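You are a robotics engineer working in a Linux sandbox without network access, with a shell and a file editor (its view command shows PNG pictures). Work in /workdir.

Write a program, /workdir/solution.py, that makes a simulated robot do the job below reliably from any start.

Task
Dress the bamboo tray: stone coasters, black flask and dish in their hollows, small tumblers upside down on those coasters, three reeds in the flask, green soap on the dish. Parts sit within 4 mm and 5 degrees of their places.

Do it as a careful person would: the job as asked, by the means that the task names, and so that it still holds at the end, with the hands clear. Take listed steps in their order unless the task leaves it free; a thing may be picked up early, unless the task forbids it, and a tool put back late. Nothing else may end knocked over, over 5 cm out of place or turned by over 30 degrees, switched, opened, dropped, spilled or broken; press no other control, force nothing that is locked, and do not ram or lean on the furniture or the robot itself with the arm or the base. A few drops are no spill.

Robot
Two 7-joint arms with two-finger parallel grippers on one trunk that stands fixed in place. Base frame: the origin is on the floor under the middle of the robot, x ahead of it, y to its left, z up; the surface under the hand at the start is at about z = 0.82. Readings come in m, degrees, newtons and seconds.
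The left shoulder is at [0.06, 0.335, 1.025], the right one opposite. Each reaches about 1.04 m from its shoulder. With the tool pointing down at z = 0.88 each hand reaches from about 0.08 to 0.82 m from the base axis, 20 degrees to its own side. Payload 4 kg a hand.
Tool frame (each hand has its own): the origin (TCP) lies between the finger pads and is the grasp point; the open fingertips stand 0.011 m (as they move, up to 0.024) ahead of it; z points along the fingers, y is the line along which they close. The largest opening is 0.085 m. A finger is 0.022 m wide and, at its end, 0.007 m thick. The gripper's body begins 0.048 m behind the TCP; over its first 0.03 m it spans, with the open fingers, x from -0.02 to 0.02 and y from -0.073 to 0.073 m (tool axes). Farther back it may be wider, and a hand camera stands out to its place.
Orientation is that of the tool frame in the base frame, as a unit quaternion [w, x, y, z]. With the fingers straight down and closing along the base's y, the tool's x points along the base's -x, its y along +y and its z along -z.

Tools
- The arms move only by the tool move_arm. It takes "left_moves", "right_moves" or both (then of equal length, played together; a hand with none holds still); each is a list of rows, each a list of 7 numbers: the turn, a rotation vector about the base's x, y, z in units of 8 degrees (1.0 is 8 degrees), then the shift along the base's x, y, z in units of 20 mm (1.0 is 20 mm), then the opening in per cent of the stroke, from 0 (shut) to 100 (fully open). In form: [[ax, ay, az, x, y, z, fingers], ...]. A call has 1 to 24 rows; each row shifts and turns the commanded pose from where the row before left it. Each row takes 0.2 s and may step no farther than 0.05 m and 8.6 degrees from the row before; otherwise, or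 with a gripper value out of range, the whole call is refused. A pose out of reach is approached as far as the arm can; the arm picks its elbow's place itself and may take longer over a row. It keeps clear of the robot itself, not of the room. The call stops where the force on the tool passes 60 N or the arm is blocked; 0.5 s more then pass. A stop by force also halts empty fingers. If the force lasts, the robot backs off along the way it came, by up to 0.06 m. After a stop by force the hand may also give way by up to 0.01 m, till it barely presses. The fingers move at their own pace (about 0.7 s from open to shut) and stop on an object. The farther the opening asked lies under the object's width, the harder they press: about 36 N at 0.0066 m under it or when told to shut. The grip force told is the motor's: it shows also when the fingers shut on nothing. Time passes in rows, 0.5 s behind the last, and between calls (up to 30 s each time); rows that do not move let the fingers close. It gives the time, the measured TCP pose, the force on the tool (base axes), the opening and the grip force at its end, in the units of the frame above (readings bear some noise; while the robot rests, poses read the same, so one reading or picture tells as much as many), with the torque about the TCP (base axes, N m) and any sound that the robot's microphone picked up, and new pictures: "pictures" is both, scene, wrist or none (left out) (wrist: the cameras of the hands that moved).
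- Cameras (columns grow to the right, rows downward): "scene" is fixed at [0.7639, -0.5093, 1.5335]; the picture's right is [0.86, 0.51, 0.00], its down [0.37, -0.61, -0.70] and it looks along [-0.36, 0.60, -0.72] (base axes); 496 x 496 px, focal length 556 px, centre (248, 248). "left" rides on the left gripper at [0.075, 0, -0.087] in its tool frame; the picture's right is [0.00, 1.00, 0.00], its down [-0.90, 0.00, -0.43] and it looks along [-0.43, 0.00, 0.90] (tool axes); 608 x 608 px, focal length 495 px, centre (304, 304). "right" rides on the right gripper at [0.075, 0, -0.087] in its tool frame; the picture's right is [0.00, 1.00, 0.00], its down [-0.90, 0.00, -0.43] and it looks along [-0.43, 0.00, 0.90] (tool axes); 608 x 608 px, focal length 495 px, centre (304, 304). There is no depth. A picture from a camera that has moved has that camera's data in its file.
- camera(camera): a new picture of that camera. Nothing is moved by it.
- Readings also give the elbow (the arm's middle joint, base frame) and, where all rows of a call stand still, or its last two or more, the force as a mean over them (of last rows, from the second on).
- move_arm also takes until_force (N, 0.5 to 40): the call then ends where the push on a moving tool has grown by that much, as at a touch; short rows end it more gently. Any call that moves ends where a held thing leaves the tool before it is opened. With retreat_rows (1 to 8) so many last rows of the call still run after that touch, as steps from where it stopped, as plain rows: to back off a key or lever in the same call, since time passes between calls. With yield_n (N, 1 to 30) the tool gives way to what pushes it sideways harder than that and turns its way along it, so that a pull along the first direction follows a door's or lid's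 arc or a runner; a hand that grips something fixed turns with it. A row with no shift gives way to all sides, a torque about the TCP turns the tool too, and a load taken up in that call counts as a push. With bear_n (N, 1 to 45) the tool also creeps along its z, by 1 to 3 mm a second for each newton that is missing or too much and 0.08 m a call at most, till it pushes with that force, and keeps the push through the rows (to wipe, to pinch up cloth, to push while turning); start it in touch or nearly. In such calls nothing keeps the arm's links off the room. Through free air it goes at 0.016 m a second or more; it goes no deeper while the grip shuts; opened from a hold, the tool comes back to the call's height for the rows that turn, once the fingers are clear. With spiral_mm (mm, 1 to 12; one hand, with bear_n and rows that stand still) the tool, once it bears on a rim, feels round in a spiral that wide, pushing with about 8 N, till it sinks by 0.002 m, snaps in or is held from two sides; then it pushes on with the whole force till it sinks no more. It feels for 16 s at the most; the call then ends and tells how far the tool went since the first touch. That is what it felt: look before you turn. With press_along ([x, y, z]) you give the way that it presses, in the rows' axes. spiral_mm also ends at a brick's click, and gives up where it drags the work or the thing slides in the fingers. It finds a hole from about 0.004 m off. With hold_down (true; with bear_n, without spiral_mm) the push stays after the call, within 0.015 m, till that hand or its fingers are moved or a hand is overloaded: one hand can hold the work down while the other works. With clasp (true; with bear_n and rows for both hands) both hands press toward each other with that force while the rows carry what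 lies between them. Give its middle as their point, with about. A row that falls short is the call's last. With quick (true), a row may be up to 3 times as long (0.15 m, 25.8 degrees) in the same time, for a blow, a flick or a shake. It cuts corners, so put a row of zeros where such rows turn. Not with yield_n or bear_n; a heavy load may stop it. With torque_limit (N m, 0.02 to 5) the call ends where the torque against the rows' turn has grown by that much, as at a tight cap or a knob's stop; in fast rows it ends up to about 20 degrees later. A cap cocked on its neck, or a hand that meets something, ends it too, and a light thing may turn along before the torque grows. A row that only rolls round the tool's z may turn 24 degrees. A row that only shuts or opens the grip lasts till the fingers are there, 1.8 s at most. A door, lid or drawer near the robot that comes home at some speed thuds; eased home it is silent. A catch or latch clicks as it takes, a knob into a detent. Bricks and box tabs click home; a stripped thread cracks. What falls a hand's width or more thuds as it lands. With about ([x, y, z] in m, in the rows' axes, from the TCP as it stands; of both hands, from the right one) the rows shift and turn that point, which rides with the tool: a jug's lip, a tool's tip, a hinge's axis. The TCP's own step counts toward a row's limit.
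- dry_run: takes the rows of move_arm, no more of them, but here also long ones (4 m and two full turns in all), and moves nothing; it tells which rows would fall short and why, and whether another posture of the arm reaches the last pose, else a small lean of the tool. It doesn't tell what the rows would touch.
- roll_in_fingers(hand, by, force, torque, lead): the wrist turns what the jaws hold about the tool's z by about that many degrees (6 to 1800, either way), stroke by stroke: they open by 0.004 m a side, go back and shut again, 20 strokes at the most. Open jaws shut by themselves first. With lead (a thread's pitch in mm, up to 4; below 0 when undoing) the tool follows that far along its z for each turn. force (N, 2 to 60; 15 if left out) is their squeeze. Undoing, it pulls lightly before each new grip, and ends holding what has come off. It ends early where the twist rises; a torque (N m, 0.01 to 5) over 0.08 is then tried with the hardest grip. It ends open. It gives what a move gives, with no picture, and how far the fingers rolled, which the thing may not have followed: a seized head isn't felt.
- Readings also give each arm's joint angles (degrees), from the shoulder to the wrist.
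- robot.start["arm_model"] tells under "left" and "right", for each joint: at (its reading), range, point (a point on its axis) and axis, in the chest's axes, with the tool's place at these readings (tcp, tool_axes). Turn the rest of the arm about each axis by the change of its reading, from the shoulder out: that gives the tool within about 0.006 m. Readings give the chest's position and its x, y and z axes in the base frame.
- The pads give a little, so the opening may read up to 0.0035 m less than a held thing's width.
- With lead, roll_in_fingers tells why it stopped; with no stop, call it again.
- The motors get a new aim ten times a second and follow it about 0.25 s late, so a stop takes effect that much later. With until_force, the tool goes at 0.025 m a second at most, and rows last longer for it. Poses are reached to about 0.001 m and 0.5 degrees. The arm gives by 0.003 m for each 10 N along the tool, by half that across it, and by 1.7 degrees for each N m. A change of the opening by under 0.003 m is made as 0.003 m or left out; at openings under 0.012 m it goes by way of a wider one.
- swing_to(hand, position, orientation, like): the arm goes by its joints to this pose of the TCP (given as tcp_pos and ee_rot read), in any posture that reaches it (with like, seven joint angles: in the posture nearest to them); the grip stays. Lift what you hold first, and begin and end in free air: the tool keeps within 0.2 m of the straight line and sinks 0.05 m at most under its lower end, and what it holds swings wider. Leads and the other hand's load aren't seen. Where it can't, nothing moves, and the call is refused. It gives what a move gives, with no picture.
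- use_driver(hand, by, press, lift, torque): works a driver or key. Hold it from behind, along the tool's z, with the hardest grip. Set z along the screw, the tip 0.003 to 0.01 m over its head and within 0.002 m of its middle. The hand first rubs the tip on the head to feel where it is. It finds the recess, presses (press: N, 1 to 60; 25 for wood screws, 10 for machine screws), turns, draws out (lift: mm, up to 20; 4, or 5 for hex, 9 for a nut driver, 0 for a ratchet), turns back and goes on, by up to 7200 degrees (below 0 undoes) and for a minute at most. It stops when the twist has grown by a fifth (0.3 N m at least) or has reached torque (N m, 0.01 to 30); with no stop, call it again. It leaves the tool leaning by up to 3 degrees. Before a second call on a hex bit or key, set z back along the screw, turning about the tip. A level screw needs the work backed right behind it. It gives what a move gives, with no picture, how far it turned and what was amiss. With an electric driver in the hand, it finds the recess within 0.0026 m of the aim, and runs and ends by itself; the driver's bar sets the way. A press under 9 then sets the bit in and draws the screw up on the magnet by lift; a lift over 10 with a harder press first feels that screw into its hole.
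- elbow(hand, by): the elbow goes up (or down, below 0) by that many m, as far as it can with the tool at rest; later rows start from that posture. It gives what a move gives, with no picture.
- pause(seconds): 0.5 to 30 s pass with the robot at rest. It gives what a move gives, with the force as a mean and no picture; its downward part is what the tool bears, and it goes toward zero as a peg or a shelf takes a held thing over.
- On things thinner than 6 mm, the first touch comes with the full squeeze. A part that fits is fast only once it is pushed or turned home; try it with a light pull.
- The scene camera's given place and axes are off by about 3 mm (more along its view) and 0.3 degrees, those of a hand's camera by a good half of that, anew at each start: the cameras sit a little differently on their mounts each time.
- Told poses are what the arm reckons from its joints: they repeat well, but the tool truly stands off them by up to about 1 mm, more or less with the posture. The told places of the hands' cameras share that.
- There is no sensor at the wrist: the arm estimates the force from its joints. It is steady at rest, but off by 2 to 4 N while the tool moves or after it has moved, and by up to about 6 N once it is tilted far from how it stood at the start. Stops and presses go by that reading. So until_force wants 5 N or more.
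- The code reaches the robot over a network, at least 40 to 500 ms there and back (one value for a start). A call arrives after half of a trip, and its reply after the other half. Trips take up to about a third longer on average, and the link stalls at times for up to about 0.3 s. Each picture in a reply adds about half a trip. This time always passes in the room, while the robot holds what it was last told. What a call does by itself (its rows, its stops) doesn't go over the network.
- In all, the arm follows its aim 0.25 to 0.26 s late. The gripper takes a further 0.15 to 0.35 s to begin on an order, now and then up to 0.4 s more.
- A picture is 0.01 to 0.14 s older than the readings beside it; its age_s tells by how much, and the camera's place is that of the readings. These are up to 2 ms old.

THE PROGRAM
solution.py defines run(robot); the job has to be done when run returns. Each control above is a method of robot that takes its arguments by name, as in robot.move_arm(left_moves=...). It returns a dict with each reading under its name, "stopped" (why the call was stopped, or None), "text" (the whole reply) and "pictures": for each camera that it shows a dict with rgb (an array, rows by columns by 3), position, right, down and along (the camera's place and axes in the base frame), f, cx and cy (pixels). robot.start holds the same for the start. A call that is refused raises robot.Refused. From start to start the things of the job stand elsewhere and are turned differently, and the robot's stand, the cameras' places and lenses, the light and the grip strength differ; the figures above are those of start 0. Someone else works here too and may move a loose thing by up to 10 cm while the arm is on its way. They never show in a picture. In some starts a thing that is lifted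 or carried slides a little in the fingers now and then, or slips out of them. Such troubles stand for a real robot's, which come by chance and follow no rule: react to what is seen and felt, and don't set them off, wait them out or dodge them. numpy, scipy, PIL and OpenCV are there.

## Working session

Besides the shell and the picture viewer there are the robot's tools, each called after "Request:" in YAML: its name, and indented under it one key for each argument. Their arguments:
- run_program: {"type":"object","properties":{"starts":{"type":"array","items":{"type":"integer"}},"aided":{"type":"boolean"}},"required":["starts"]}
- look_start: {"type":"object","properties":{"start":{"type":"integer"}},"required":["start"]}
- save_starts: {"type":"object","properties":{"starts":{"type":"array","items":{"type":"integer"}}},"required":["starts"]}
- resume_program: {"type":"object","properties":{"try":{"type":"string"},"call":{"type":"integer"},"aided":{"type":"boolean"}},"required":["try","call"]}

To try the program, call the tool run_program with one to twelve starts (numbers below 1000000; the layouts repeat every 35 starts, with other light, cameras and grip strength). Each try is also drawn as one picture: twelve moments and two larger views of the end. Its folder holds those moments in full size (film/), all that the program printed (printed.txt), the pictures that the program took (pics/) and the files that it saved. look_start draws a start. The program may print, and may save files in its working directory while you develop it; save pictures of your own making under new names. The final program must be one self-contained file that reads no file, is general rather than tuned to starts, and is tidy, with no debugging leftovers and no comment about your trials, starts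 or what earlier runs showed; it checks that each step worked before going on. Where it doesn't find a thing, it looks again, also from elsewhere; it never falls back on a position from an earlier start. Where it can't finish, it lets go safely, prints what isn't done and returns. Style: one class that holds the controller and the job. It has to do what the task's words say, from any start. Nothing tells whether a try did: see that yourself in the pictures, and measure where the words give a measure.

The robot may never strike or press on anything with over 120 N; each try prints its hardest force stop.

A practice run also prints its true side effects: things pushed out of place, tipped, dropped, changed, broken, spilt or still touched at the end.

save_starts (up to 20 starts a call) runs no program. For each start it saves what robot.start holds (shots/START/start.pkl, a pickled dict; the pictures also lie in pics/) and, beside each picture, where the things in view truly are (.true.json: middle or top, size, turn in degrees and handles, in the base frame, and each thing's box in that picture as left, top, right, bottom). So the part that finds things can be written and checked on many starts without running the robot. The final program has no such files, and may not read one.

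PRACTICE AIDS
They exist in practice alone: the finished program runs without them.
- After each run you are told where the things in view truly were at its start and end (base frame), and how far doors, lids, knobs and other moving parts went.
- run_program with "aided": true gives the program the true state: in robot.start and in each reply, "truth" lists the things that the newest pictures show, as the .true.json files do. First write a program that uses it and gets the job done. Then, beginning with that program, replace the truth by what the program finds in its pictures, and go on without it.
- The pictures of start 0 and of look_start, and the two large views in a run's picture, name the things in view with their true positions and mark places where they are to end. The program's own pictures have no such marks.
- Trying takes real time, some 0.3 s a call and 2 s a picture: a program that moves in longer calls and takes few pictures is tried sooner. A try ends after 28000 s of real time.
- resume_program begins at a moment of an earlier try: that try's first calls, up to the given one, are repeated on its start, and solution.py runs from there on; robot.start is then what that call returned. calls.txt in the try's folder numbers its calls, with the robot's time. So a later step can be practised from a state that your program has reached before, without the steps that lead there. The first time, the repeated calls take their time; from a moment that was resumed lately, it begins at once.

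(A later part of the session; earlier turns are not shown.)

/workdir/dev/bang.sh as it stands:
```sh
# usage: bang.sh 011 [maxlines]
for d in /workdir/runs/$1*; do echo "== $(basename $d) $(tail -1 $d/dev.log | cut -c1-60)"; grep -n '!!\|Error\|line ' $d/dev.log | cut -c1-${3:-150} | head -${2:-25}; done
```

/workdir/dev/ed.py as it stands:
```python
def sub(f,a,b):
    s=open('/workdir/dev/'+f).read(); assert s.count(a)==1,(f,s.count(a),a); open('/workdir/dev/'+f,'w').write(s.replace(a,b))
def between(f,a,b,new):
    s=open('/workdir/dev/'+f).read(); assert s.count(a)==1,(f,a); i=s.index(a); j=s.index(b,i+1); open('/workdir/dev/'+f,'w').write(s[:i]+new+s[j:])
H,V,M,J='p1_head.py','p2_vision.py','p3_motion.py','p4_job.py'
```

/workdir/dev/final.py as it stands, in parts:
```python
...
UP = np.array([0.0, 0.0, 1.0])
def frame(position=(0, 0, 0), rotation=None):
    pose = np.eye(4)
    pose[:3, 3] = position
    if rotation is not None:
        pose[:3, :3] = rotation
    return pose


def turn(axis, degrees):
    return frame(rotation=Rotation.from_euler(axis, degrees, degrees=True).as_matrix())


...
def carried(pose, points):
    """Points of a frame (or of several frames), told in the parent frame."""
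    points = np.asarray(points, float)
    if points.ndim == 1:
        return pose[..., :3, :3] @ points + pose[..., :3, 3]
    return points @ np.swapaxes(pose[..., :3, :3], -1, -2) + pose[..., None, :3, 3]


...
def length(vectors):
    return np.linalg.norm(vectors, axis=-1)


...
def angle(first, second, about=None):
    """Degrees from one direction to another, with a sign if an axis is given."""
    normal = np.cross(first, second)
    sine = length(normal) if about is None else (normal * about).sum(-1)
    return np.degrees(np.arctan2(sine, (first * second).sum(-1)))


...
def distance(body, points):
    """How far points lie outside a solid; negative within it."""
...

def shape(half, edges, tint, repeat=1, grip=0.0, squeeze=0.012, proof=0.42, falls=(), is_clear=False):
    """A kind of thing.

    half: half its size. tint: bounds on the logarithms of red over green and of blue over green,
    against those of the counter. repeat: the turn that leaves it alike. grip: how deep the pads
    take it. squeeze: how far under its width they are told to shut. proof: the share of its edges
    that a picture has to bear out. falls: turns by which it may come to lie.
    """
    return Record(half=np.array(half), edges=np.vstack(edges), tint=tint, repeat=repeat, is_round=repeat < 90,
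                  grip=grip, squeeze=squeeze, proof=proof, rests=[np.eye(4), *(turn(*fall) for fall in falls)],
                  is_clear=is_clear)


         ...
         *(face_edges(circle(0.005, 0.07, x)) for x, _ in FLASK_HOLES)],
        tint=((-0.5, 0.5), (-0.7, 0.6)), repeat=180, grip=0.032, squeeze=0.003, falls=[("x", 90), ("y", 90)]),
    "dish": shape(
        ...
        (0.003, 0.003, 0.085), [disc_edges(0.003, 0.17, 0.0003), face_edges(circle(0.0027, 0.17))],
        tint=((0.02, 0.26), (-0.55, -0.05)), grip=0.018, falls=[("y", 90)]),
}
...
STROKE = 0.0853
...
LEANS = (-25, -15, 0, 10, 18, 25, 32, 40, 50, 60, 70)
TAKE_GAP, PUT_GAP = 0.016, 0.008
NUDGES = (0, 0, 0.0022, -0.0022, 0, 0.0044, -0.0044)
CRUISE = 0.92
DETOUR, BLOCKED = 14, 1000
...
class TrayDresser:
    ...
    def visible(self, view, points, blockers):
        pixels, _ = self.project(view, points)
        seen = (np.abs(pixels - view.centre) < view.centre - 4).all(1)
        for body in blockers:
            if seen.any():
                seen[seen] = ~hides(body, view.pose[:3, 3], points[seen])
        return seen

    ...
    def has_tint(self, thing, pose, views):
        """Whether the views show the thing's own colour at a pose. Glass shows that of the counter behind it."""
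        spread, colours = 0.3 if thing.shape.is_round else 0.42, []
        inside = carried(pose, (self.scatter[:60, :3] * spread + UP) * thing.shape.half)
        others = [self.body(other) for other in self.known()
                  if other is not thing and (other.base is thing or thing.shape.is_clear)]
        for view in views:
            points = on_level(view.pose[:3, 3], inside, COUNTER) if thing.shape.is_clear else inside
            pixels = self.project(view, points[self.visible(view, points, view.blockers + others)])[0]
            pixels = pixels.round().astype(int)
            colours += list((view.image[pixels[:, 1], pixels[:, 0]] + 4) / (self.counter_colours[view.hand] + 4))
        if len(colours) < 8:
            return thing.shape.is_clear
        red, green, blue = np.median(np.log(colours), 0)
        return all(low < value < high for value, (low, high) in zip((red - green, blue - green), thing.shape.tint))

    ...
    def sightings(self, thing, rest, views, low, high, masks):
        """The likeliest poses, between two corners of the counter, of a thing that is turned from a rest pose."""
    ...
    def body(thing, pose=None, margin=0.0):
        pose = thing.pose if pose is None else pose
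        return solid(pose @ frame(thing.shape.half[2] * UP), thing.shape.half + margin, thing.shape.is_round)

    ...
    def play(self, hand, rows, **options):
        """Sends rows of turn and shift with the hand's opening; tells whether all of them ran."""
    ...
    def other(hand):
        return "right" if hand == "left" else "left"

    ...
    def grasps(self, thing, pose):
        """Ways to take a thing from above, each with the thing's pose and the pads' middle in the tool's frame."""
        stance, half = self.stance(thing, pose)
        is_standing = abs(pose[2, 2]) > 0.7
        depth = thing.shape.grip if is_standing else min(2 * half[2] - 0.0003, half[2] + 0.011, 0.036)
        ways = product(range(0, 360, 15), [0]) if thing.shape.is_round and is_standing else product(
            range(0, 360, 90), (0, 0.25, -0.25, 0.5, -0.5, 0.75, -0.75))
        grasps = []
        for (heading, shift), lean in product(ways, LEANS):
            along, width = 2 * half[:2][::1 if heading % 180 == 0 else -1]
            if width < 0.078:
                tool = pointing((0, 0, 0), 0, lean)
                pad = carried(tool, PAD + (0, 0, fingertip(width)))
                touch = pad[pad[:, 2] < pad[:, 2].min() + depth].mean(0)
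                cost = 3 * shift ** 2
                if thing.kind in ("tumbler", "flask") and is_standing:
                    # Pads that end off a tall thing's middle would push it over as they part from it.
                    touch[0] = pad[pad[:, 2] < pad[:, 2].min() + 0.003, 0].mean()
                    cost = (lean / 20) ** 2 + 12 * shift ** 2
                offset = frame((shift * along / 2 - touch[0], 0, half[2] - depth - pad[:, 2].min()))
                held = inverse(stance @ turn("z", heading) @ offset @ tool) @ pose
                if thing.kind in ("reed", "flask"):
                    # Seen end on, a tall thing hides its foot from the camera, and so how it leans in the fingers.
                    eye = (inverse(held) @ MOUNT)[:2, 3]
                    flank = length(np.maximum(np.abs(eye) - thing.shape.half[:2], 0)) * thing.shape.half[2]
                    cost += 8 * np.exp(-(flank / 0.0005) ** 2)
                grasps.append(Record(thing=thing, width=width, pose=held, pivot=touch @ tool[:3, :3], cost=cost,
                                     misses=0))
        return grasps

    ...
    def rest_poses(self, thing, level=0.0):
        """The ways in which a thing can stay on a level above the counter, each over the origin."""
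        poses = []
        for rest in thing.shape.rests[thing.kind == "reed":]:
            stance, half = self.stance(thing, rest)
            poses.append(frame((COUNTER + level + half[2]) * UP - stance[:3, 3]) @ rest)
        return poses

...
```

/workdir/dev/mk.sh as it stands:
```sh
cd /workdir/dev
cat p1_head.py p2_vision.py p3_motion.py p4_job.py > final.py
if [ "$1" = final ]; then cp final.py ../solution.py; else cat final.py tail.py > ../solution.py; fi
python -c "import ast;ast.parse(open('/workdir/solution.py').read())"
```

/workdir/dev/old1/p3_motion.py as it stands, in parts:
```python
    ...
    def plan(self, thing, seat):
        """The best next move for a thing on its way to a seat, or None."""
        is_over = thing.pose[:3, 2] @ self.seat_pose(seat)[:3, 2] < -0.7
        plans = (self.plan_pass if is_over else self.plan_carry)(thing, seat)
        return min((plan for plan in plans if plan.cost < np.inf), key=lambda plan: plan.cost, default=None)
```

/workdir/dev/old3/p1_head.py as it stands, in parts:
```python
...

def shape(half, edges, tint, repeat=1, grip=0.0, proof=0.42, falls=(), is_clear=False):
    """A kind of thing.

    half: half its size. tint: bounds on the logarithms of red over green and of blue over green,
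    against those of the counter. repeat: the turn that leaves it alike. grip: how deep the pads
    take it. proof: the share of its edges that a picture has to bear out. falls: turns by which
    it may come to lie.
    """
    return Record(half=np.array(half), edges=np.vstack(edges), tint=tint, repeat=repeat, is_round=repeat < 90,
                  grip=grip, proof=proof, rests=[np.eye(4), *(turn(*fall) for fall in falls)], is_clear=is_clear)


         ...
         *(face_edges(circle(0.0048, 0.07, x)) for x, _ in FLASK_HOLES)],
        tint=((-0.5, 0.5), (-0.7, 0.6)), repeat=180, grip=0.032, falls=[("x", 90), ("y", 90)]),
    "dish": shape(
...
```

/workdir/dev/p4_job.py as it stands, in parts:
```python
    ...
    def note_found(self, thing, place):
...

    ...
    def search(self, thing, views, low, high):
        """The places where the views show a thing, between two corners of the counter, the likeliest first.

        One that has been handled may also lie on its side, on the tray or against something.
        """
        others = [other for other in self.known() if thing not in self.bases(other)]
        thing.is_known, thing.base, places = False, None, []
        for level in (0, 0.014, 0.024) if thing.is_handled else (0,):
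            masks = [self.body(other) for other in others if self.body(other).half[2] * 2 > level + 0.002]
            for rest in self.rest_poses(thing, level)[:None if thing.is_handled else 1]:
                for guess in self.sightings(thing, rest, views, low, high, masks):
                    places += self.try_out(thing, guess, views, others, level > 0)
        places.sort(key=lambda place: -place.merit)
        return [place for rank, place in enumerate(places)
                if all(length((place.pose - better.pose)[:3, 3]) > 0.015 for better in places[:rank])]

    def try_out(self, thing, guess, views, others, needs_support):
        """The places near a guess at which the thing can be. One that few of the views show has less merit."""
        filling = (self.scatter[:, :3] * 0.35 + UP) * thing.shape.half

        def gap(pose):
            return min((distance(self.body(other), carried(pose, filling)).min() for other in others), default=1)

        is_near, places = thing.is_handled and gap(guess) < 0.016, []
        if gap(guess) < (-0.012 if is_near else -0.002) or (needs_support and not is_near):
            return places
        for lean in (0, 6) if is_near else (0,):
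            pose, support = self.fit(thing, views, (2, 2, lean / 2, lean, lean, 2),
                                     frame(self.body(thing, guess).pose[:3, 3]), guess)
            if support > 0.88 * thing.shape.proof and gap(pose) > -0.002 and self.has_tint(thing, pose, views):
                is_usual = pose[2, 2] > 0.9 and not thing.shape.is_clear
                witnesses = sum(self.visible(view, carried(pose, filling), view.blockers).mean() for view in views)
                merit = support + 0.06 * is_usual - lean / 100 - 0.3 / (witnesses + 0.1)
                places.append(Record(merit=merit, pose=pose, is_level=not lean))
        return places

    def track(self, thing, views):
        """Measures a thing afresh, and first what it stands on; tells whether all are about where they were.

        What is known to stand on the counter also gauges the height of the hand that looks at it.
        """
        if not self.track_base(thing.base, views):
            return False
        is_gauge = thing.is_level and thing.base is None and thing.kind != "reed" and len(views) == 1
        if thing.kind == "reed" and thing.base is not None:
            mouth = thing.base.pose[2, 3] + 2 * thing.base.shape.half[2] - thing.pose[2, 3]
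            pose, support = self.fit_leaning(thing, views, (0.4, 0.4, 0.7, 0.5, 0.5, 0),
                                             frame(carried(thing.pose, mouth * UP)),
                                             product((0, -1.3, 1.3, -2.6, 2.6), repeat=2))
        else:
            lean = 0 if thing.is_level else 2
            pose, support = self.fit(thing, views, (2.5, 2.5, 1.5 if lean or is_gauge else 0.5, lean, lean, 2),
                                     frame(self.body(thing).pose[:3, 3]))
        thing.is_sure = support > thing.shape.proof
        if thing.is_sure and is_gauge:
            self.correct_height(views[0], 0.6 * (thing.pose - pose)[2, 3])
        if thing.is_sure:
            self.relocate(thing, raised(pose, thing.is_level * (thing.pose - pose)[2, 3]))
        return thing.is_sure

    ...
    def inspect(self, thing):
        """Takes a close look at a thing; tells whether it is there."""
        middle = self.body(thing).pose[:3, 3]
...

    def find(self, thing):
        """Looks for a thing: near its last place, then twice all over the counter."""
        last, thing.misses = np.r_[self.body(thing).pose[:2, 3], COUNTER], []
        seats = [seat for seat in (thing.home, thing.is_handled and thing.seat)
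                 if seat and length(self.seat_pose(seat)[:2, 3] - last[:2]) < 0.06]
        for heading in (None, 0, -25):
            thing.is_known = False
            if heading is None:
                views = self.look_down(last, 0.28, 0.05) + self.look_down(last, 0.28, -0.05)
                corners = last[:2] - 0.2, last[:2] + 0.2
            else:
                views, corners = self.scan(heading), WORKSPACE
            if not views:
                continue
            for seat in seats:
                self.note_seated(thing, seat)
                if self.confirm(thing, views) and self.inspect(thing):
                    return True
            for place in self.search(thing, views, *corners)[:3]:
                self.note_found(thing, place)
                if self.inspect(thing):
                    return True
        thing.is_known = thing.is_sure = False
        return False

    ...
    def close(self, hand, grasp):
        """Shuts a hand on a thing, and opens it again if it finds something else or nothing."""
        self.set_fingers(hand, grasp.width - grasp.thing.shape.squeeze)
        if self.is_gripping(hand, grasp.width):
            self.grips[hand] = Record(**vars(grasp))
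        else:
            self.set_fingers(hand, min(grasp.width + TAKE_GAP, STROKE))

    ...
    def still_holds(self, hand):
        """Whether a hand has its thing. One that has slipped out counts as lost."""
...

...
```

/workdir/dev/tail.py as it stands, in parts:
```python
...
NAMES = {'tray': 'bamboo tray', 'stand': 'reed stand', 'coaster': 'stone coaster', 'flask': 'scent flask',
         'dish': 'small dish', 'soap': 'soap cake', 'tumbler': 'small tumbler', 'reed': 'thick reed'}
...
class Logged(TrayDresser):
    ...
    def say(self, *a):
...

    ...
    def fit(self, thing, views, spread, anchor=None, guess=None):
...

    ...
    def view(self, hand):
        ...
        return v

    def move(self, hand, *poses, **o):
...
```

```bash
cd /workdir/dev && cat > e4.py <<'E'
from ed import *
sub(H,'grip=0.0, squeeze=0.012, proof','grip=0.0, proof')
sub(H,'''    take it. squeeze: how far under its width they are told to shut. proof: the share of its edges
    that a picture has to bear out. falls: turns by which it may come to lie.''','''    take it. proof: the share of its edges that a picture has to bear out. falls: turns by which
    it may come to lie.''')
sub(H,'''                  grip=grip, squeeze=squeeze, proof=proof, rests=[np.eye(4), *(turn(*fall) for fall in falls)],
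                  is_clear=is_clear)''','''                  grip=grip, proof=proof, rests=[np.eye(4), *(turn(*fall) for fall in falls)], is_clear=is_clear)''')
sub(H,'grip=0.032, squeeze=0.003, falls','grip=0.032, falls')
sub(H,'tint=((0.02, 0.26), (-0.55, -0.05))','tint=((-0.03, 0.27), (-0.55, -0.02))')
sub(H,'TAKE_GAP, PUT_GAP = 0.016, 0.008\n','TAKE_GAP, PUT_GAP = 0.016, 0.008\nFIRM_SQUEEZE, LIGHT_SQUEEZE = 0.012, 0.0035\n')
sub(M,'''        is_standing = abs(pose[2, 2]) > 0.7
''','''        is_standing, is_tall = abs(pose[2, 2]) > 0.7, thing.kind in ("tumbler", "flask")
        # A tall thing that leaves a hard grip is flicked over by it.
        squeeze = LIGHT_SQUEEZE if is_tall and pose[2, 2] > 0.7 else FIRM_SQUEEZE
''')
sub(M,'''                if thing.kind in ("tumbler", "flask") and is_standing:''','''                if is_tall and is_standing:''')
sub(M,'''                grasps.append(Record(thing=thing, width=width, pose=held, pivot=touch @ tool[:3, :3], cost=cost,
                                     misses=0))''','''                grasps.append(Record(thing=thing, width=width, squeeze=squeeze, pose=held, pivot=touch @ tool[:3, :3],
                                     cost=cost, misses=0))''')
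sub(J,'grasp.width - grasp.thing.shape.squeeze','grasp.width - grasp.squeeze')
between(J,'''        for level in (0, 0.014, 0.024) if''','''        places.sort(''','''        for level in (0, 0.014, 0.024) if thing.is_handled else (0,):
            flat = [other for other in others if 2 * other.shape.half[2] < level + 0.002]
            masks = [self.body(other) for other in others if other not in flat]
            for rest in self.rest_poses(thing, level)[:None if thing.is_handled else 1]:
                for guess in self.sightings(thing, rest, views, low, high, masks):
                    if not level or self.gap(thing, guess, flat) < 0.016:
                        places += self.try_out(thing, guess, views, others)
''')
between(J,'    def try_out(','    def track(self','''    def filling(self, thing, pose, spread=0.35):
        """Points scattered in a thing at a pose."""
        return carried(pose, (self.scatter[:, :3] * spread + UP) * thing.shape.half)

    def gap(self, thing, pose, others):
        return min((distance(self.body(other), self.filling(thing, pose)).min() for other in others), default=1)

    def try_out(self, thing, guess, views, others):
        """The places near a guess at which the thing can be. One that few of the views show has less merit."""
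        gap, places = self.gap(thing, guess, others), []
        may_lean = thing.is_handled and gap < 0.016
        if gap < (-0.012 if may_lean else -0.002):
            return places
        for lean in (0, 6) if may_lean else (0,):
            pose, support = self.fit(thing, views, (2, 2, lean / 2, lean, lean, 2),
                                     frame(self.body(thing, guess).pose[:3, 3]), guess)
            if (support > 0.88 * thing.shape.proof and self.gap(thing, pose, others) > -0.002
                    and self.has_tint(thing, pose, views)):
                is_usual = pose[2, 2] > 0.9 and not thing.shape.is_clear
                witnesses = sum(self.visible(view, self.filling(thing, pose), view.blockers).mean() for view in views)
                merit = support + 0.06 * is_usual - lean / 100 - 0.3 / (witnesses + 0.1)
                places.append(Record(merit=merit, pose=pose, is_level=not lean))
        return places

''')
sub(V,'''        spread, colours = 0.3 if thing.shape.is_round else 0.42, []
        inside = carried(pose, (self.scatter[:60, :3] * spread + UP) * thing.shape.half)
''','''        inside, colours = self.filling(thing, pose, 0.3 if thing.shape.is_round else 0.42)[:60], []
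''')
sub(J,'''        for heading in (None, 0, -25):''','''        for heading, least in ((None, 0.3), (0, 0.22), (-25, 0.22)):''')
sub(J,'''            for place in self.search(thing, views, *corners)[:3]:
                self.note_found(thing, place)
                if self.inspect(thing):
                    return True
''','''            for place in self.search(thing, views, *corners)[:3]:
                if place.merit > least:
                    self.note_found(thing, place)
                    if self.inspect(thing):
                        return True
''')
E
python e4.py && sh mk.sh
```

```text
(no output)
```

Request:
run_program:
  starts: [75,41,42,43,45,47,49,50]
  aided: true

```text
start 75: the program ran to its end; ended at 619 s after 260 calls; force stops 0; side effects: none; picture: runs/019_start75/film.png
truly, at the start (base frame, m): bamboo tray middle [0.635, -0.108, 0.827], turned -90.0 degrees; stone coaster middle [0.555, 0.173, 0.825], turned -159.0 degrees; small tumbler middle [0.429, 0.146, 0.859], turned 8.0 degrees; stone coaster middle [0.515, -0.039, 0.825], turned -84.0 degrees; small tumbler middle [0.417, -0.042, 0.859], turned -77.0 degrees; scent flask middle [0.628, -0.378, 0.855], turned -162.0 degrees; thick reed middle [0.519, -0.259, 0.911], turned -92.0 degrees; thick reed middle [0.518, -0.291, 0.911], turned -92.0 degrees; thick reed middle [0.517, -0.323, 0.911], turned -92.0 degrees; small dish middle [0.433, -0.267, 0.827], turned -85.0 degrees; soap cake middle [0.479, -0.179, 0.828], turned 93.0 degrees; reed stand middle [0.52, -0.293, 0.837], turned -92.0 degrees
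truly, at the end (base frame, m): bamboo tray middle [0.635, -0.108, 0.827], turned -90.0 degrees; stone coaster middle [0.637, -0.065, 0.836], turned -173.0 degrees; small tumbler middle [0.635, -0.065, 0.881], turned 5.0 degrees; stone coaster middle [0.637, 0.017, 0.836], turned -91.0 degrees; small tumbler middle [0.636, 0.018, 0.881], turned 108.0 degrees; scent flask middle [0.635, -0.149, 0.866], turned -91.0 degrees; thick reed middle [0.636, -0.129, 0.931], turned -15.0 degrees; thick reed middle [0.635, -0.169, 0.931], turned -78.0 degrees; thick reed middle [0.635, -0.149, 0.931], turned -106.0 degrees; small dish middle [0.635, -0.233, 0.838], turned 90.0 degrees; soap cake middle [0.636, -0.233, 0.851], turned 168.0 degrees; drinking glass middle [0.583, -0.642, 0.864], turned -83.0 degrees
truly, parts that move: hair dryer switch slides from 0 (shut) to 16 (open) mm: -0 at the start, -0 to -0 on the way, -0 at the end; bamboo box drawer slides from 0 (shut) to 150 (open) mm: 0 at the start, 0 to 0 on the way, 0 at the end
The tray is dressed.

start 41: the program ran to its end; ended at 562 s after 254 calls; force stops 0; side effects: none; picture: runs/019_start41/film.png
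truly, at the start (base frame, m): bamboo tray middle [0.689, 0.037, 0.827], turned 88.0 degrees; stone coaster middle [0.653, 0.34, 0.825], turned -5.0 degrees; small tumbler middle [0.462, 0.238, 0.859], turned 163.0 degrees; stone coaster middle [0.561, 0.176, 0.825], turned 136.0 degrees; small tumbler middle [0.448, 0.137, 0.859], turned -112.0 degrees; scent flask middle [0.58, 0.039, 0.855], turned -112.0 degrees; thick reed middle [0.575, -0.093, 0.911], turned -90.0 degrees; thick reed middle [0.576, -0.125, 0.911], turned -90.0 degrees; thick reed middle [0.576, -0.157, 0.911], turned -90.0 degrees; small dish middle [0.494, -0.106, 0.827], turned -7.0 degrees; soap cake middle [0.475, 0.006, 0.828], turned 38.0 degrees; reed stand middle [0.578, -0.127, 0.837], turned -90.0 degrees
truly, at the end (base frame, m): bamboo tray middle [0.689, 0.037, 0.827], turned 88.0 degrees; stone coaster middle [0.688, -0.005, 0.836], turned -24.0 degrees; small tumbler middle [0.687, -0.004, 0.881], turned -74.0 degrees; stone coaster middle [0.684, -0.089, 0.836], turned 28.0 degrees; small tumbler middle [0.684, -0.089, 0.881], turned 79.0 degrees; scent flask middle [0.691, 0.079, 0.866], turned -93.0 degrees; thick reed middle [0.691, 0.08, 0.931], turned -61.0 degrees; thick reed middle [0.691, 0.059, 0.931], turned -62.0 degrees; thick reed middle [0.692, 0.099, 0.931], turned -131.0 degrees; small dish middle [0.694, 0.164, 0.838], turned 88.0 degrees; soap cake middle [0.693, 0.163, 0.851], turned 5.0 degrees; drinking glass middle [0.633, -0.492, 0.864], turned -83.0 degrees
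truly, parts that move: hair dryer switch slides from 0 (shut) to 16 (open) mm: -0 at the start, -0 to -0 on the way, -0 at the end; bamboo box drawer slides from 0 (shut) to 150 (open) mm: 0 at the start, 0 to 0 on the way, 0 at the end
The tray is dressed.

start 42: the program ran to its end; ended at 628 s after 272 calls; force stops 0; side effects: none; picture: runs/019_start42/film.png
truly, at the start (base frame, m): bamboo tray middle [0.678, 0.098, 0.827], turned -92.0 degrees; stone coaster middle [0.563, 0.245, 0.825], turned 2.0 degrees; small tumbler middle [0.461, 0.258, 0.859], turned -75.0 degrees; stone coaster middle [0.521, 0.04, 0.825], turned 79.0 degrees; small tumbler middle [0.532, 0.134, 0.859], turned 47.0 degrees; scent flask middle [0.764, -0.161, 0.855], turned -115.0 degrees; thick reed middle [0.568, -0.032, 0.911], turned -101.0 degrees; thick reed middle [0.562, -0.064, 0.911], turned -101.0 degrees; thick reed middle [0.555, -0.095, 0.911], turned -101.0 degrees; small dish middle [0.527, -0.183, 0.827], turned 27.0 degrees; soap cake middle [0.59, 0.443, 0.828], turned -19.0 degrees; drinking glass middle [0.633, -0.442, 0.864], turned -83.0 degrees
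truly, at the end (base frame, m): bamboo tray middle [0.678, 0.098, 0.827], turned -92.0 degrees; stone coaster middle [0.682, 0.223, 0.836], turned -46.0 degrees; small tumbler middle [0.679, 0.14, 0.881], turned 74.0 degrees; stone coaster middle [0.679, 0.139, 0.836], turned 19.0 degrees; small tumbler middle [0.681, 0.223, 0.881], turned -64.0 degrees; scent flask middle [0.677, 0.056, 0.866], turned -92.0 degrees; thick reed middle [0.679, 0.077, 0.931], turned -167.0 degrees; thick reed middle [0.676, 0.036, 0.931], turned -106.0 degrees; thick reed middle [0.677, 0.056, 0.931], turned -151.0 degrees; small dish middle [0.675, -0.029, 0.838], turned 88.0 degrees; soap cake middle [0.675, -0.029, 0.851], turned 40.0 degrees; drinking glass middle [0.633, -0.442, 0.864], turned -83.0 degrees
truly, parts that move: hair dryer switch slides from 0 (shut) to 16 (open) mm: -0 at the start, -0 to -0 on the way, -0 at the end; bamboo box drawer slides from 0 (shut) to 150 (open) mm: 0 at the start, 0 to 0 on the way, 0 at the end
The tray is dressed.

start 43: the program ran to its end; ended at 575 s after 255 calls; force stops 0; side effects: none; picture: runs/019_start43/film.png
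truly, at the start (base frame, m): bamboo tray middle [0.675, 0.01, 0.827], turned -92.0 degrees; stone coaster middle [0.559, 0.158, 0.825], turned -91.0 degrees; small tumbler middle [0.481, 0.286, 0.859], turned -71.0 degrees; stone coaster middle [0.659, 0.246, 0.825], turned 3.0 degrees; small tumbler middle [0.526, 0.025, 0.859], turned -30.0 degrees; scent flask middle [0.478, -0.243, 0.855], turned -166.0 degrees; thick reed middle [0.573, -0.09, 0.911], turned -85.0 degrees; thick reed middle [0.576, -0.122, 0.911], turned -85.0 degrees; thick reed middle [0.578, -0.154, 0.911], turned -85.0 degrees; small dish middle [0.578, -0.264, 0.827], turned -141.0 degrees; soap cake middle [0.478, 0.188, 0.828], turned -121.0 degrees; reed stand middle [0.578, -0.123, 0.837], turned -85.0 degrees
truly, at the end (base frame, m): bamboo tray middle [0.675, 0.01, 0.827], turned -92.0 degrees; stone coaster middle [0.677, 0.052, 0.836], turned -48.0 degrees; small tumbler middle [0.676, 0.052, 0.881], turned 69.0 degrees; stone coaster middle [0.68, 0.136, 0.836], turned 32.0 degrees; small tumbler middle [0.679, 0.136, 0.881], turned -16.0 degrees; scent flask middle [0.673, -0.032, 0.866], turned -92.0 degrees; thick reed middle [0.675, -0.012, 0.931], turned -153.0 degrees; thick reed middle [0.672, -0.052, 0.931], turned -107.0 degrees; thick reed middle [0.673, -0.032, 0.931], turned -151.0 degrees; small dish middle [0.67, -0.117, 0.838], turned -92.0 degrees; soap cake middle [0.671, -0.116, 0.851], turned -92.0 degrees; drinking glass middle [0.633, -0.542, 0.864], turned -83.0 degrees
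truly, parts that move: hair dryer switch slides from 0 (shut) to 16 (open) mm: -0 at the start, -0 to -0 on the way, -0 at the end
The tray is dressed.

start 45: the program ran to its end; ended at 618 s after 250 calls; force stops 0; side effects: none; picture: runs/019_start45/film.png
truly, at the start (base frame, m): bamboo tray middle [0.688, -0.129, 0.827], turned -91.0 degrees; stone coaster middle [0.624, 0.16, 0.825], turned 124.0 degrees; small tumbler middle [0.518, 0.107, 0.859], turned 47.0 degrees; stone coaster middle [0.581, -0.005, 0.825], turned -95.0 degrees; small tumbler middle [0.575, 0.292, 0.859], turned -121.0 degrees; scent flask middle [0.47, -0.06, 0.855], turned 166.0 degrees; thick reed middle [0.582, -0.189, 0.911], turned -91.0 degrees; thick reed middle [0.582, -0.221, 0.911], turned -91.0 degrees; thick reed middle [0.581, -0.253, 0.911], turned -91.0 degrees; small dish middle [0.493, -0.162, 0.827], turned 75.0 degrees; soap cake middle [0.534, -0.336, 0.828], turned 128.0 degrees; reed stand middle [0.584, -0.222, 0.837], turned -91.0 degrees
truly, at the end (base frame, m): bamboo tray middle [0.688, -0.129, 0.827], turned -91.0 degrees; stone coaster middle [0.689, -0.087, 0.836], turned 139.0 degrees; small tumbler middle [0.689, -0.002, 0.881], turned -77.0 degrees; stone coaster middle [0.69, -0.003, 0.836], turned -112.0 degrees; small tumbler middle [0.689, -0.087, 0.881], turned 170.0 degrees; scent flask middle [0.688, -0.171, 0.866], turned 89.0 degrees; thick reed middle [0.687, -0.172, 0.931], turned -151.0 degrees; thick reed middle [0.688, -0.151, 0.931], turned -106.0 degrees; thick reed middle [0.688, -0.192, 0.931], turned -15.0 degrees; small dish middle [0.686, -0.255, 0.838], turned 89.0 degrees; soap cake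 middle [0.687, -0.255, 0.851], turned 111.0 degrees; drinking glass middle [0.633, -0.592, 0.864], turned -83.0 degrees
truly, parts that move: hair dryer switch slides from 0 (shut) to 16 (open) mm: -0 at the start, -0 to -0 on the way, -0 at the end
The tray is dressed.

start 47: the program ran to its end; ended at 621 s after 263 calls; force stops 0; side effects: none; picture: runs/019_start47/film.png
truly, at the start (base frame, m): bamboo tray middle [0.722, 0.019, 0.827], turned 93.0 degrees; stone coaster middle [0.636, 0.319, 0.825], turned 20.0 degrees; small tumbler middle [0.601, 0.146, 0.859], turned 168.0 degrees; stone coaster middle [0.566, 0.006, 0.825], turned 36.0 degrees; small tumbler middle [0.508, 0.135, 0.859], turned -139.0 degrees; scent flask middle [0.717, -0.253, 0.855], turned 161.0 degrees; thick reed middle [0.62, -0.114, 0.911], turned -90.0 degrees; thick reed middle [0.62, -0.146, 0.911], turned -90.0 degrees; thick reed middle [0.62, -0.178, 0.911], turned -90.0 degrees; small dish middle [0.51, -0.142, 0.827], turned 40.0 degrees; soap cake middle [0.528, -0.261, 0.828], turned -143.0 degrees; reed stand middle [0.622, -0.147, 0.837], turned -90.0 degrees
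truly, at the end (base frame, m): bamboo tray middle [0.722, 0.019, 0.827], turned 93.0 degrees; stone coaster middle [0.724, -0.023, 0.836], turned 23.0 degrees; small tumbler middle [0.729, -0.108, 0.881], turned -136.0 degrees; stone coaster middle [0.73, -0.107, 0.836], turned -51.0 degrees; small tumbler middle [0.724, -0.023, 0.881], turned 112.0 degrees; scent flask middle [0.72, 0.059, 0.866], turned 93.0 degrees; thick reed middle [0.721, 0.039, 0.931], turned -41.0 degrees; thick reed middle [0.718, 0.08, 0.931], turned -56.0 degrees; thick reed middle [0.72, 0.059, 0.931], turned -59.0 degrees; small dish middle [0.716, 0.144, 0.838], turned 94.0 degrees; soap cake middle [0.717, 0.144, 0.851], turned -139.0 degrees; drinking glass middle [0.683, -0.542, 0.864], turned -83.0 degrees
truly, parts that move: hair dryer switch slides from 0 (shut) to 16 (open) mm: -0 at the start, -0 to -0 on the way, -0 at the end
The tray is dressed.

start 49: the program ran to its end; ended at 637 s after 255 calls; force stops 0; side effects: none; picture: runs/019_start49/film.png
truly, at the start (base frame, m): bamboo tray middle [0.635, -0.1, 0.827], turned -90.0 degrees; stone coaster middle [0.468, 0.157, 0.825], turned 170.0 degrees; small tumbler middle [0.415, 0.064, 0.859], turned -95.0 degrees; stone coaster middle [0.531, 0.002, 0.825], turned -173.0 degrees; small tumbler middle [0.394, -0.062, 0.859], turned -29.0 degrees; scent flask middle [0.502, -0.099, 0.855], turned -111.0 degrees; thick reed middle [0.534, -0.241, 0.911], turned -103.0 degrees; thick reed middle [0.527, -0.272, 0.911], turned -103.0 degrees; thick reed middle [0.52, -0.303, 0.911], turned -103.0 degrees; small dish middle [0.43, -0.257, 0.827], turned -128.0 degrees; soap cake middle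 [0.4, -0.148, 0.828], turned -94.0 degrees; reed stand middle [0.529, -0.274, 0.837], turned -103.0 degrees; drinking glass middle [0.583, -0.642, 0.864], turned -83.0 degrees; hair dryer middle [0.786, 0.195, 0.857], turned -90.0 degrees; spent reed middle [0.8, -0.002, 0.917], turned -90.0 degrees; paper coaster middle [0.765, -0.252, 0.82], turned -111.0 degrees
truly, at the end (base frame, m): bamboo tray middle [0.635, -0.1, 0.827], turned -90.0 degrees; stone coaster middle [0.635, -0.058, 0.836], turned -159.0 degrees; small tumbler middle [0.635, 0.026, 0.881], turned 110.0 degrees; stone coaster middle [0.635, 0.026, 0.836], turned -128.0 degrees; small tumbler middle [0.635, -0.058, 0.881], turned 13.0 degrees; scent flask middle [0.635, -0.143, 0.866], turned -90.0 degrees; thick reed middle [0.635, -0.143, 0.931], turned -121.0 degrees; thick reed middle [0.635, -0.163, 0.931], turned -90.0 degrees; thick reed middle [0.635, -0.122, 0.931], turned -15.0 degrees; small dish middle [0.635, -0.226, 0.838], turned -90.0 degrees; soap cake middle [0.636, -0.226, 0.851], turned -19.0 degrees; drinking glass middle [0.583, -0.642, 0.864], turned -83.0 degrees; cleaning cloth middle [0.497, 0.848, 0.823], its own corners [[0.387, 0.963, 0.823], [0.381, 0.745, 0.823], [0.601, 0.738, 0.823], [0.607, 0.956, 0.823]], 100% lying open; mug middle [0.68, 0.8, 0.867], turned -50.0 degrees
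truly, parts that move: hair dryer switch slides from 0 (shut) to 16 (open) mm: -0 at the start, -0 to -0 on the way, -0 at the end
The tray is dressed.

start 50: the program ran to its end; ended at 584 s after 269 calls; force stops 0; side effects: none; picture: runs/019_start50/film.png
truly, at the start (base frame, m): bamboo tray middle [0.685, 0.005, 0.827], turned -91.0 degrees; stone coaster middle [0.567, 0.179, 0.825], turned -80.0 degrees; small tumbler middle [0.467, 0.208, 0.859], turned 75.0 degrees; stone coaster middle [0.511, 0.062, 0.825], turned -2.0 degrees; small tumbler middle [0.667, 0.268, 0.859], turned 87.0 degrees; scent flask middle [0.582, -0.02, 0.855], turned -90.0 degrees; thick reed middle [0.593, -0.155, 0.911], turned -91.0 degrees; thick reed middle [0.593, -0.187, 0.911], turned -91.0 degrees; thick reed middle [0.592, -0.219, 0.911], turned -91.0 degrees; small dish middle [0.489, -0.238, 0.827], turned 77.0 degrees; soap cake middle [0.501, -0.129, 0.828], turned -143.0 degrees; reed stand middle [0.595, -0.188, 0.837], turned -91.0 degrees
truly, at the end (base frame, m): bamboo tray middle [0.685, 0.005, 0.827], turned -91.0 degrees; stone coaster middle [0.687, 0.132, 0.836], turned -142.0 degrees; small tumbler middle [0.686, 0.047, 0.881], turned -61.0 degrees; stone coaster middle [0.685, 0.047, 0.836], turned -33.0 degrees; small tumbler middle [0.687, 0.131, 0.881], turned -12.0 degrees; scent flask middle [0.685, -0.037, 0.866], turned -91.0 degrees; thick reed middle [0.684, -0.037, 0.931], turned -136.0 degrees; thick reed middle [0.684, -0.058, 0.931], turned -106.0 degrees; thick reed middle [0.686, -0.017, 0.931], turned -46.0 degrees; small dish middle [0.683, -0.12, 0.838], turned 89.0 degrees; soap cake middle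 [0.684, -0.121, 0.851], turned 172.0 degrees; drinking glass middle [0.633, -0.542, 0.864], turned -83.0 degrees
truly, parts that move: hair dryer switch slides from 0 (shut) to 16 (open) mm: -0 at the start, -0 to -0 on the way, -0 at the end
The tray is dressed.
```

```bash
cd /workdir/dev && sh bang.sh 019 14 170; grep -h 'tumbler\*' ../runs/019_start7*/dev.log ../runs/019_start4[12]*/dev.log | cut -c1-110; grep -h 'fingers.* 52\.1' ../runs/019*/dev.log | cut -c1-60 | head -20
```

```text
== 019_start41 254 562.1 END
11: 21  80.0 !! unwind left
== 019_start42 272 628.0 END
89:134 312.4 !! unwind right
159:234 545.1 !! put ended holding
== 019_start43 255 575.1 END
157:231 510.1 !! unwind right
== 019_start45 250 618.2 END
== 019_start47 263 620.7 END
166:238 554.0 !! unwind left
== 019_start49 255 636.9 END
40: 65 182.2 !! confirm failed flask views 1 tint True
41: 66 184.0 !! pick -> False
44: 68 187.4 !! confirm failed flask views 1 tint True
45: 68 187.4 !! find flask
46: 72 194.4 !! search flask 0.61 [534.7 -15.3 820. ] t0 E[ 0.7 -0.3  0. ] T0;
== 019_start50 269 583.5 END
13: 23  83.0 !! unwind left
32: 50 140.3 !! confirm failed coaster views 1 tint True
33: 51 141.8 !! pick -> False
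36: 53 143.8 !! confirm failed coaster views 1 tint True
37: 53 143.8 !! find coaster
38: 57 149.2 !! search coaster 0.83 [548.5 128.6 820. ] t0 E[ 1.5 -0.4  0.5] T0;
== 019_start75 260 619.0 END
11: 21  84.1 !! unwind right
23: 36 117.5 !! SLIP [[0.6338, 0.0178, 0.942]]
24: 36 117.5 !! TEXT heard: thud
25: 36 119.8 !! put ended holding
26: 36 119.8 !! find coaster
29: 40 126.2 !! inspect coaster
48: 64 172.2 !! confirm failed flask views 1 tint True
49: 65 173.6 !! pick -> False
52: 67 179.5 !! confirm failed flask views 1 tint True
53: 67 179.5 !! find flask
54: 71 187.0 !! search flask 0.65 [ 567.3 -415.   820. ] t0 E[0.3 0.  0. ] T0; 0.31 [ 551.7 -420.   820. ] t0 ; 0.30 [ 583.  -409.6  820. ] t0 ;
121 297.5    fit tumbler* 0.60 [-0.1  0.1 -0.2] [-0.3  0.2 -0.1] tilt 89.5 E[-0.2  0.5 -0.1] T90
124 305.6    fit tumbler* 0.52 [ 2.   0.2 -0.3] [0.7 0.  2.4] tilt 90.7 E[ 2.2  0.9 -0.5] T90
126 308.2    fit tumbler* 0.49 [-0.7  0.4  0. ] [-1.  -0.  -2.9] tilt 89.7 E[ 1.6  1.4 -0.4] T90
134 328.3    fit tumbler* 0.60 [-0.9  0.1  1.3] [ 0.4 -0.3  0.1] tilt 179.2 E[ 0.4 -0.   0.1] T179
136 331.5    fit tumbler* 0.58 [-0.5  0.   0.2] [0.1 0.4 0.1] tilt 179.8 E[ 0.2 -0.2  0.6] T180
151 364.8    fit tumbler* 0.55 [-0.2 -0.1  0.8] [ 0.1 -0.1 -0. ] tilt 90.1 E[ 0.7 -0.1  0.2] T90
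154 373.0    fit tumbler* 0.60 [ 0.  -0.4 -0.2] [-0.3  0.   0.3] tilt 90.3 E[ 0.4 -1.  -0.5] T90
156 375.6    fit tumbler* 0.56 [-0.1  0.7 -0. ] [-0.  -0.1  0.1] tilt 90.3 E[ 0.3 -0.4 -0.5] T90
164 397.1    fit tumbler* 0.61 [ 0.3 -0.   1.2] [-0.  -0.4 -0. ] tilt 179.3 E[ 0.5  0.9 -0. ] T180
166 400.3    fit tumbler* 0.65 [-0.8  0.  -0. ] [-0.1  0.7 -0. ] tilt 179.3 E[-0.5  0.4  0.2] T179
113 259.6    fit tumbler* 0.64 [-2.  -0.   3.4] [ 0.3 -0.9  0.1] tilt 89.6 E[ 0.6 -0.6 -0.5] T90
116 267.2    fit tumbler* 0.60 [ 0.4 -0.1  1.9] [-0.  -0.1  0.5] tilt 89.9 E[ 1.2 -0.5  2. ] T90
118 269.3    fit tumbler* 0.58 [-0.8  2.   0. ] [-0.1 -0.  -0.2] tilt 90.0 E[0.3 1.6 2.1] T90
126 288.8    fit tumbler* 0.61 [ 0.8  0.  -0.2] [0.3 0.1 0. ] tilt 179.6 E[-0.2  1.4  0.5] T179
128 291.6    fit tumbler* 0.64 [-0.1  0.  -0.1] [ 0.1  0.1 -0. ] tilt 179.6 E[-0.3  0.5  0.2] T179
144 328.3    fit tumbler* 0.59 [-0.9 -0.  -0.3] [ 0.1 -0.5  0.1] tilt 89.6 E[ 0.3 -0.7 -0.4] T90
147 335.4    fit tumbler* 0.61 [0.4 1.  1.9] [-0.2  0.1  0. ] tilt 90.0 E[0.6 0.4 1.7] T90
149 337.5    fit tumbler* 0.58 [ 0.   0.1 -0.1] [0.2 0.  0.6] tilt 89.8 E[0.7 0.6 1.7] T90
157 357.2    fit tumbler* 0.62 [0.7 0.1 0.7] [0.2 0.  0.1] tilt 179.7 E[-0.4  1.2  0.4] T180
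159 360.2    fit tumbler* 0.66 [ 0.1 -0.1 -0. ] [-0.1 -0.   0.1] tilt 179.8 E[-0.6  1.2  1. ] T179
108 251.9    fit tumbler* 0.46 [-1.3  0.1  1. ] [ 0.2 -0.   0.1] tilt 90.3 E[ 0.8  0.9 -0.8] T90
108 251.9    fit tumbler* 0.46 [-1.2  0.1  0.9] [ 0.2 -0.   0.6] tilt 90.4 E[ 0.8  0.8 -0.7] T90
111 261.5    fit tumbler* 0.63 [-1.2 -0.3  1.6] [-0.2 -0.  -0.8] tilt 90.2 E[-0.8  0.7  0.6] T90
113 263.7    fit tumbler* 0.61 [ 0.1 -0.8  0.2] [ 0.1 -0.  -0. ] tilt 90.3 E[-0.7 -0.   0.8] T90
121 282.7    fit tumbler* 0.70 [ 0.6 -0.   0.2] [-0.5 -0.1 -0. ] tilt 179.3 E[-0.4 -0.7 -0.1] T179
123 285.6    fit tumbler* 0.69 [-0.3 -0.   0.3] [ 0.   0.2 -0. ] tilt 179.6 E[-0.5 -1.2  0.8] T179
147 347.6    fit tumbler* 0.45 [-0.5  0.1  0.1] [-0.4  0.3 -0.1] tilt 89.1 E[ 1.3  0.6 -0.5] T90
147 347.6    fit tumbler* 0.46 [-0.5  0.   0.2] [-0.5  0.3 -0.4] tilt 88.9 E[ 1.3  0.6 -0.6] T90
150 357.0    fit tumbler* 0.65 [-1.8 -0.6  1.8] [ 0.6  0.2 -0.3] tilt 90.5 E[-1.   0.1  1.3] T90
152 359.1    fit tumbler* 0.61 [ 0.3 -0.7 -0.1] [-0. -0.  0.] tilt 90.4 E[-0.7 -0.5  1.2] T90
160 379.9    fit tumbler* 0.64 [ 0.4 -0.1 -0.7] [-0.1 -0.9  0. ] tilt 179.0 E[-0.  -1.5  0.6] T180
162 382.8    fit tumbler* 0.63 [ 0. -0.  0.] [-0.  -0.   0.2] tilt 179.8 E[-0.8 -1.   1.1] T179
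110 252.2    fingers left 52.1 -> 0.0541 17.2 [-0.8, 0.1, 0.
141 321.3    fingers left 52.1 -> 0.0548 17.1 [0.3, 0.4, 1.3
105 244.7    fingers right 52.1 -> 0.0544 18.0 [0.3, 1.3, 1.
144 340.1    fingers right 52.1 -> 0.0552 18.2 [-0.2, -0.7, 
104 238.8    fingers right 52.1 -> 0.0552 19.7 [0.1, 0.7, 2.
134 299.7    fingers left 52.1 -> 0.0541 19.8 [-0.1, 1.2, 1.
103 269.0    fingers left 52.1 -> 0.0547 21.0 [-0.1, 0.1, 1.
138 352.5    fingers left 52.1 -> 0.055 16.9 [-0.1, 0.0, 2.3
110 262.9    fingers left 52.1 -> 0.0557 16.5 [0.3, -1.3, 1.
142 335.1    fingers left 52.1 -> 0.0545 16.9 [0.9, -1.0, 1.
118 294.9    fingers right 52.1 -> 0.0558 18.3 [-0.1, 0.8, 0
148 368.5    fingers left 52.1 -> 0.0558 18.6 [1.7, -0.6, 1.
121 268.7    fingers left 52.1 -> 0.0552 17.7 [-0.1, -0.7, 0
151 332.2    fingers right 52.1 -> 0.0557 17.4 [0.2, -1.2, 3
118 289.4    fingers right 52.1 -> 0.0545 16.7 [0.8, 0.7, -0
148 356.5    fingers left 52.1 -> 0.0552 16.9 [0.8, 0.1, -0.
```

```bash
cd /workdir/dev && cat > inject.py <<'E'


# ================================================================ development: deliberate drops to exercise the recovery
class Dropping(Logged):
    MENU = [('tumbler', 'lift'), ('tumbler', 'lift'), ('flask', 'lift'), ('flask', 'lift'), ('flask', 'carry'), ('tumbler', 'carry'),
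            ('dish', 'carry'), ('coaster', 'carry'), ('reed', 'lift'), ('reed', 'carry'), ('soap', 'carry')]

    def arm(self):
        self.rng = np.random.default_rng(int(self.readings['pictures']['left']['rgb'].sum()))
        self.plan = [self.MENU[i] for i in self.rng.choice(len(self.MENU), 2, replace=False)]
        if self.plan[0][0] == self.plan[1][0]:
            self.plan.pop()

    def due(self, hand, mode):
        if hand not in self.grips:
            return False
        thing = self.grips[hand].thing
        if (thing.kind, mode) in self.plan and not (mode == 'carry' and thing.kind == 'tumbler' and thing.pose[2, 2] > .5):
            self.plan.remove((thing.kind, mode))
            return True

    def let_go(self, hand, mode):
        thing, shut = self.grips[hand].thing, self.openings[hand]
        self.say('!! INJECT', thing.kind, mode, self.body(thing).pose[:3, 3] * 1000, 'tilt %.0f' % angle(thing.pose[:3, 2], UP))
        self.openings[hand] = min(self.grips[hand].width + .02, STROKE)
        self.play(hand, [np.zeros(6)] * 5)
        self.play(hand, [np.r_[0, 0, 0, 0, 0, 1]] * 2)
        self.openings[hand] = shut
        self.play(hand, [np.zeros(6)] * 5, pictures='both')
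        self.say('!! LANDED', [(t['centre'], t['tilt']) for t in self.readings.get('truth') or [] if t['name'] == NAMES[thing.kind]])
        return False

    def shift(self, hand, step, **o):
        if o.get('pace') == 0.015 and step[2] > .03 and self.due(hand, 'lift'):
            thing = self.grips[hand].thing
            super().shift(hand, self.rng.uniform(.035, .055) * UP)
            if thing.kind != 'reed':
                c, way = self.body(thing).pose[:3, 3], np.radians(self.rng.uniform(-100, 100))
                tilt = Rotation.from_rotvec(np.radians(self.rng.uniform(28, 40)) * np.array([-np.sin(way), np.cos(way), 0])).as_matrix()
                self.move(hand, frame(c, tilt) @ frame(-c) @ self.tools[hand])
            else:
                super().shift(hand, np.r_[self.rng.uniform(-.01, .01, 2), 0])
            return self.let_go(hand, 'lift')
        return super().shift(hand, step, **o)

    def travel(self, hand, goal):
        if hand in self.grips and goal[2, 2] < -.6 and length(self.body(self.grips[hand].thing, goal @ self.grips[hand].pose).pose[:2, 3] - self.things[0].pose[:2, 3]) < .15 and self.due(hand, 'carry'):
            super().travel(hand, frame(np.r_[self.rng.uniform(-.06, .01), self.rng.uniform(-.03, .03), 0]) @ goal)
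            return hand in self.grips and self.still_holds(hand) and self.let_go(hand, 'carry')
        return super().travel(hand, goal)

    def work(self):
        self.arm()
        super().work()


Logged = Dropping
E
cat > mk.sh <<'E'
cd /workdir/dev
cat p1_head.py p2_vision.py p3_motion.py p4_job.py > final.py
if [ "$1" = final ]; then cp final.py ../solution.py; elif [ "$1" = drop ]; then cat final.py tail.py inject.py > ../solution.py; else cat final.py tail.py > ../solution.py; fi
python -c "import ast;ast.parse(open('/workdir/solution.py').read())"
E
sh mk.sh drop
```

```text
(no output)
```

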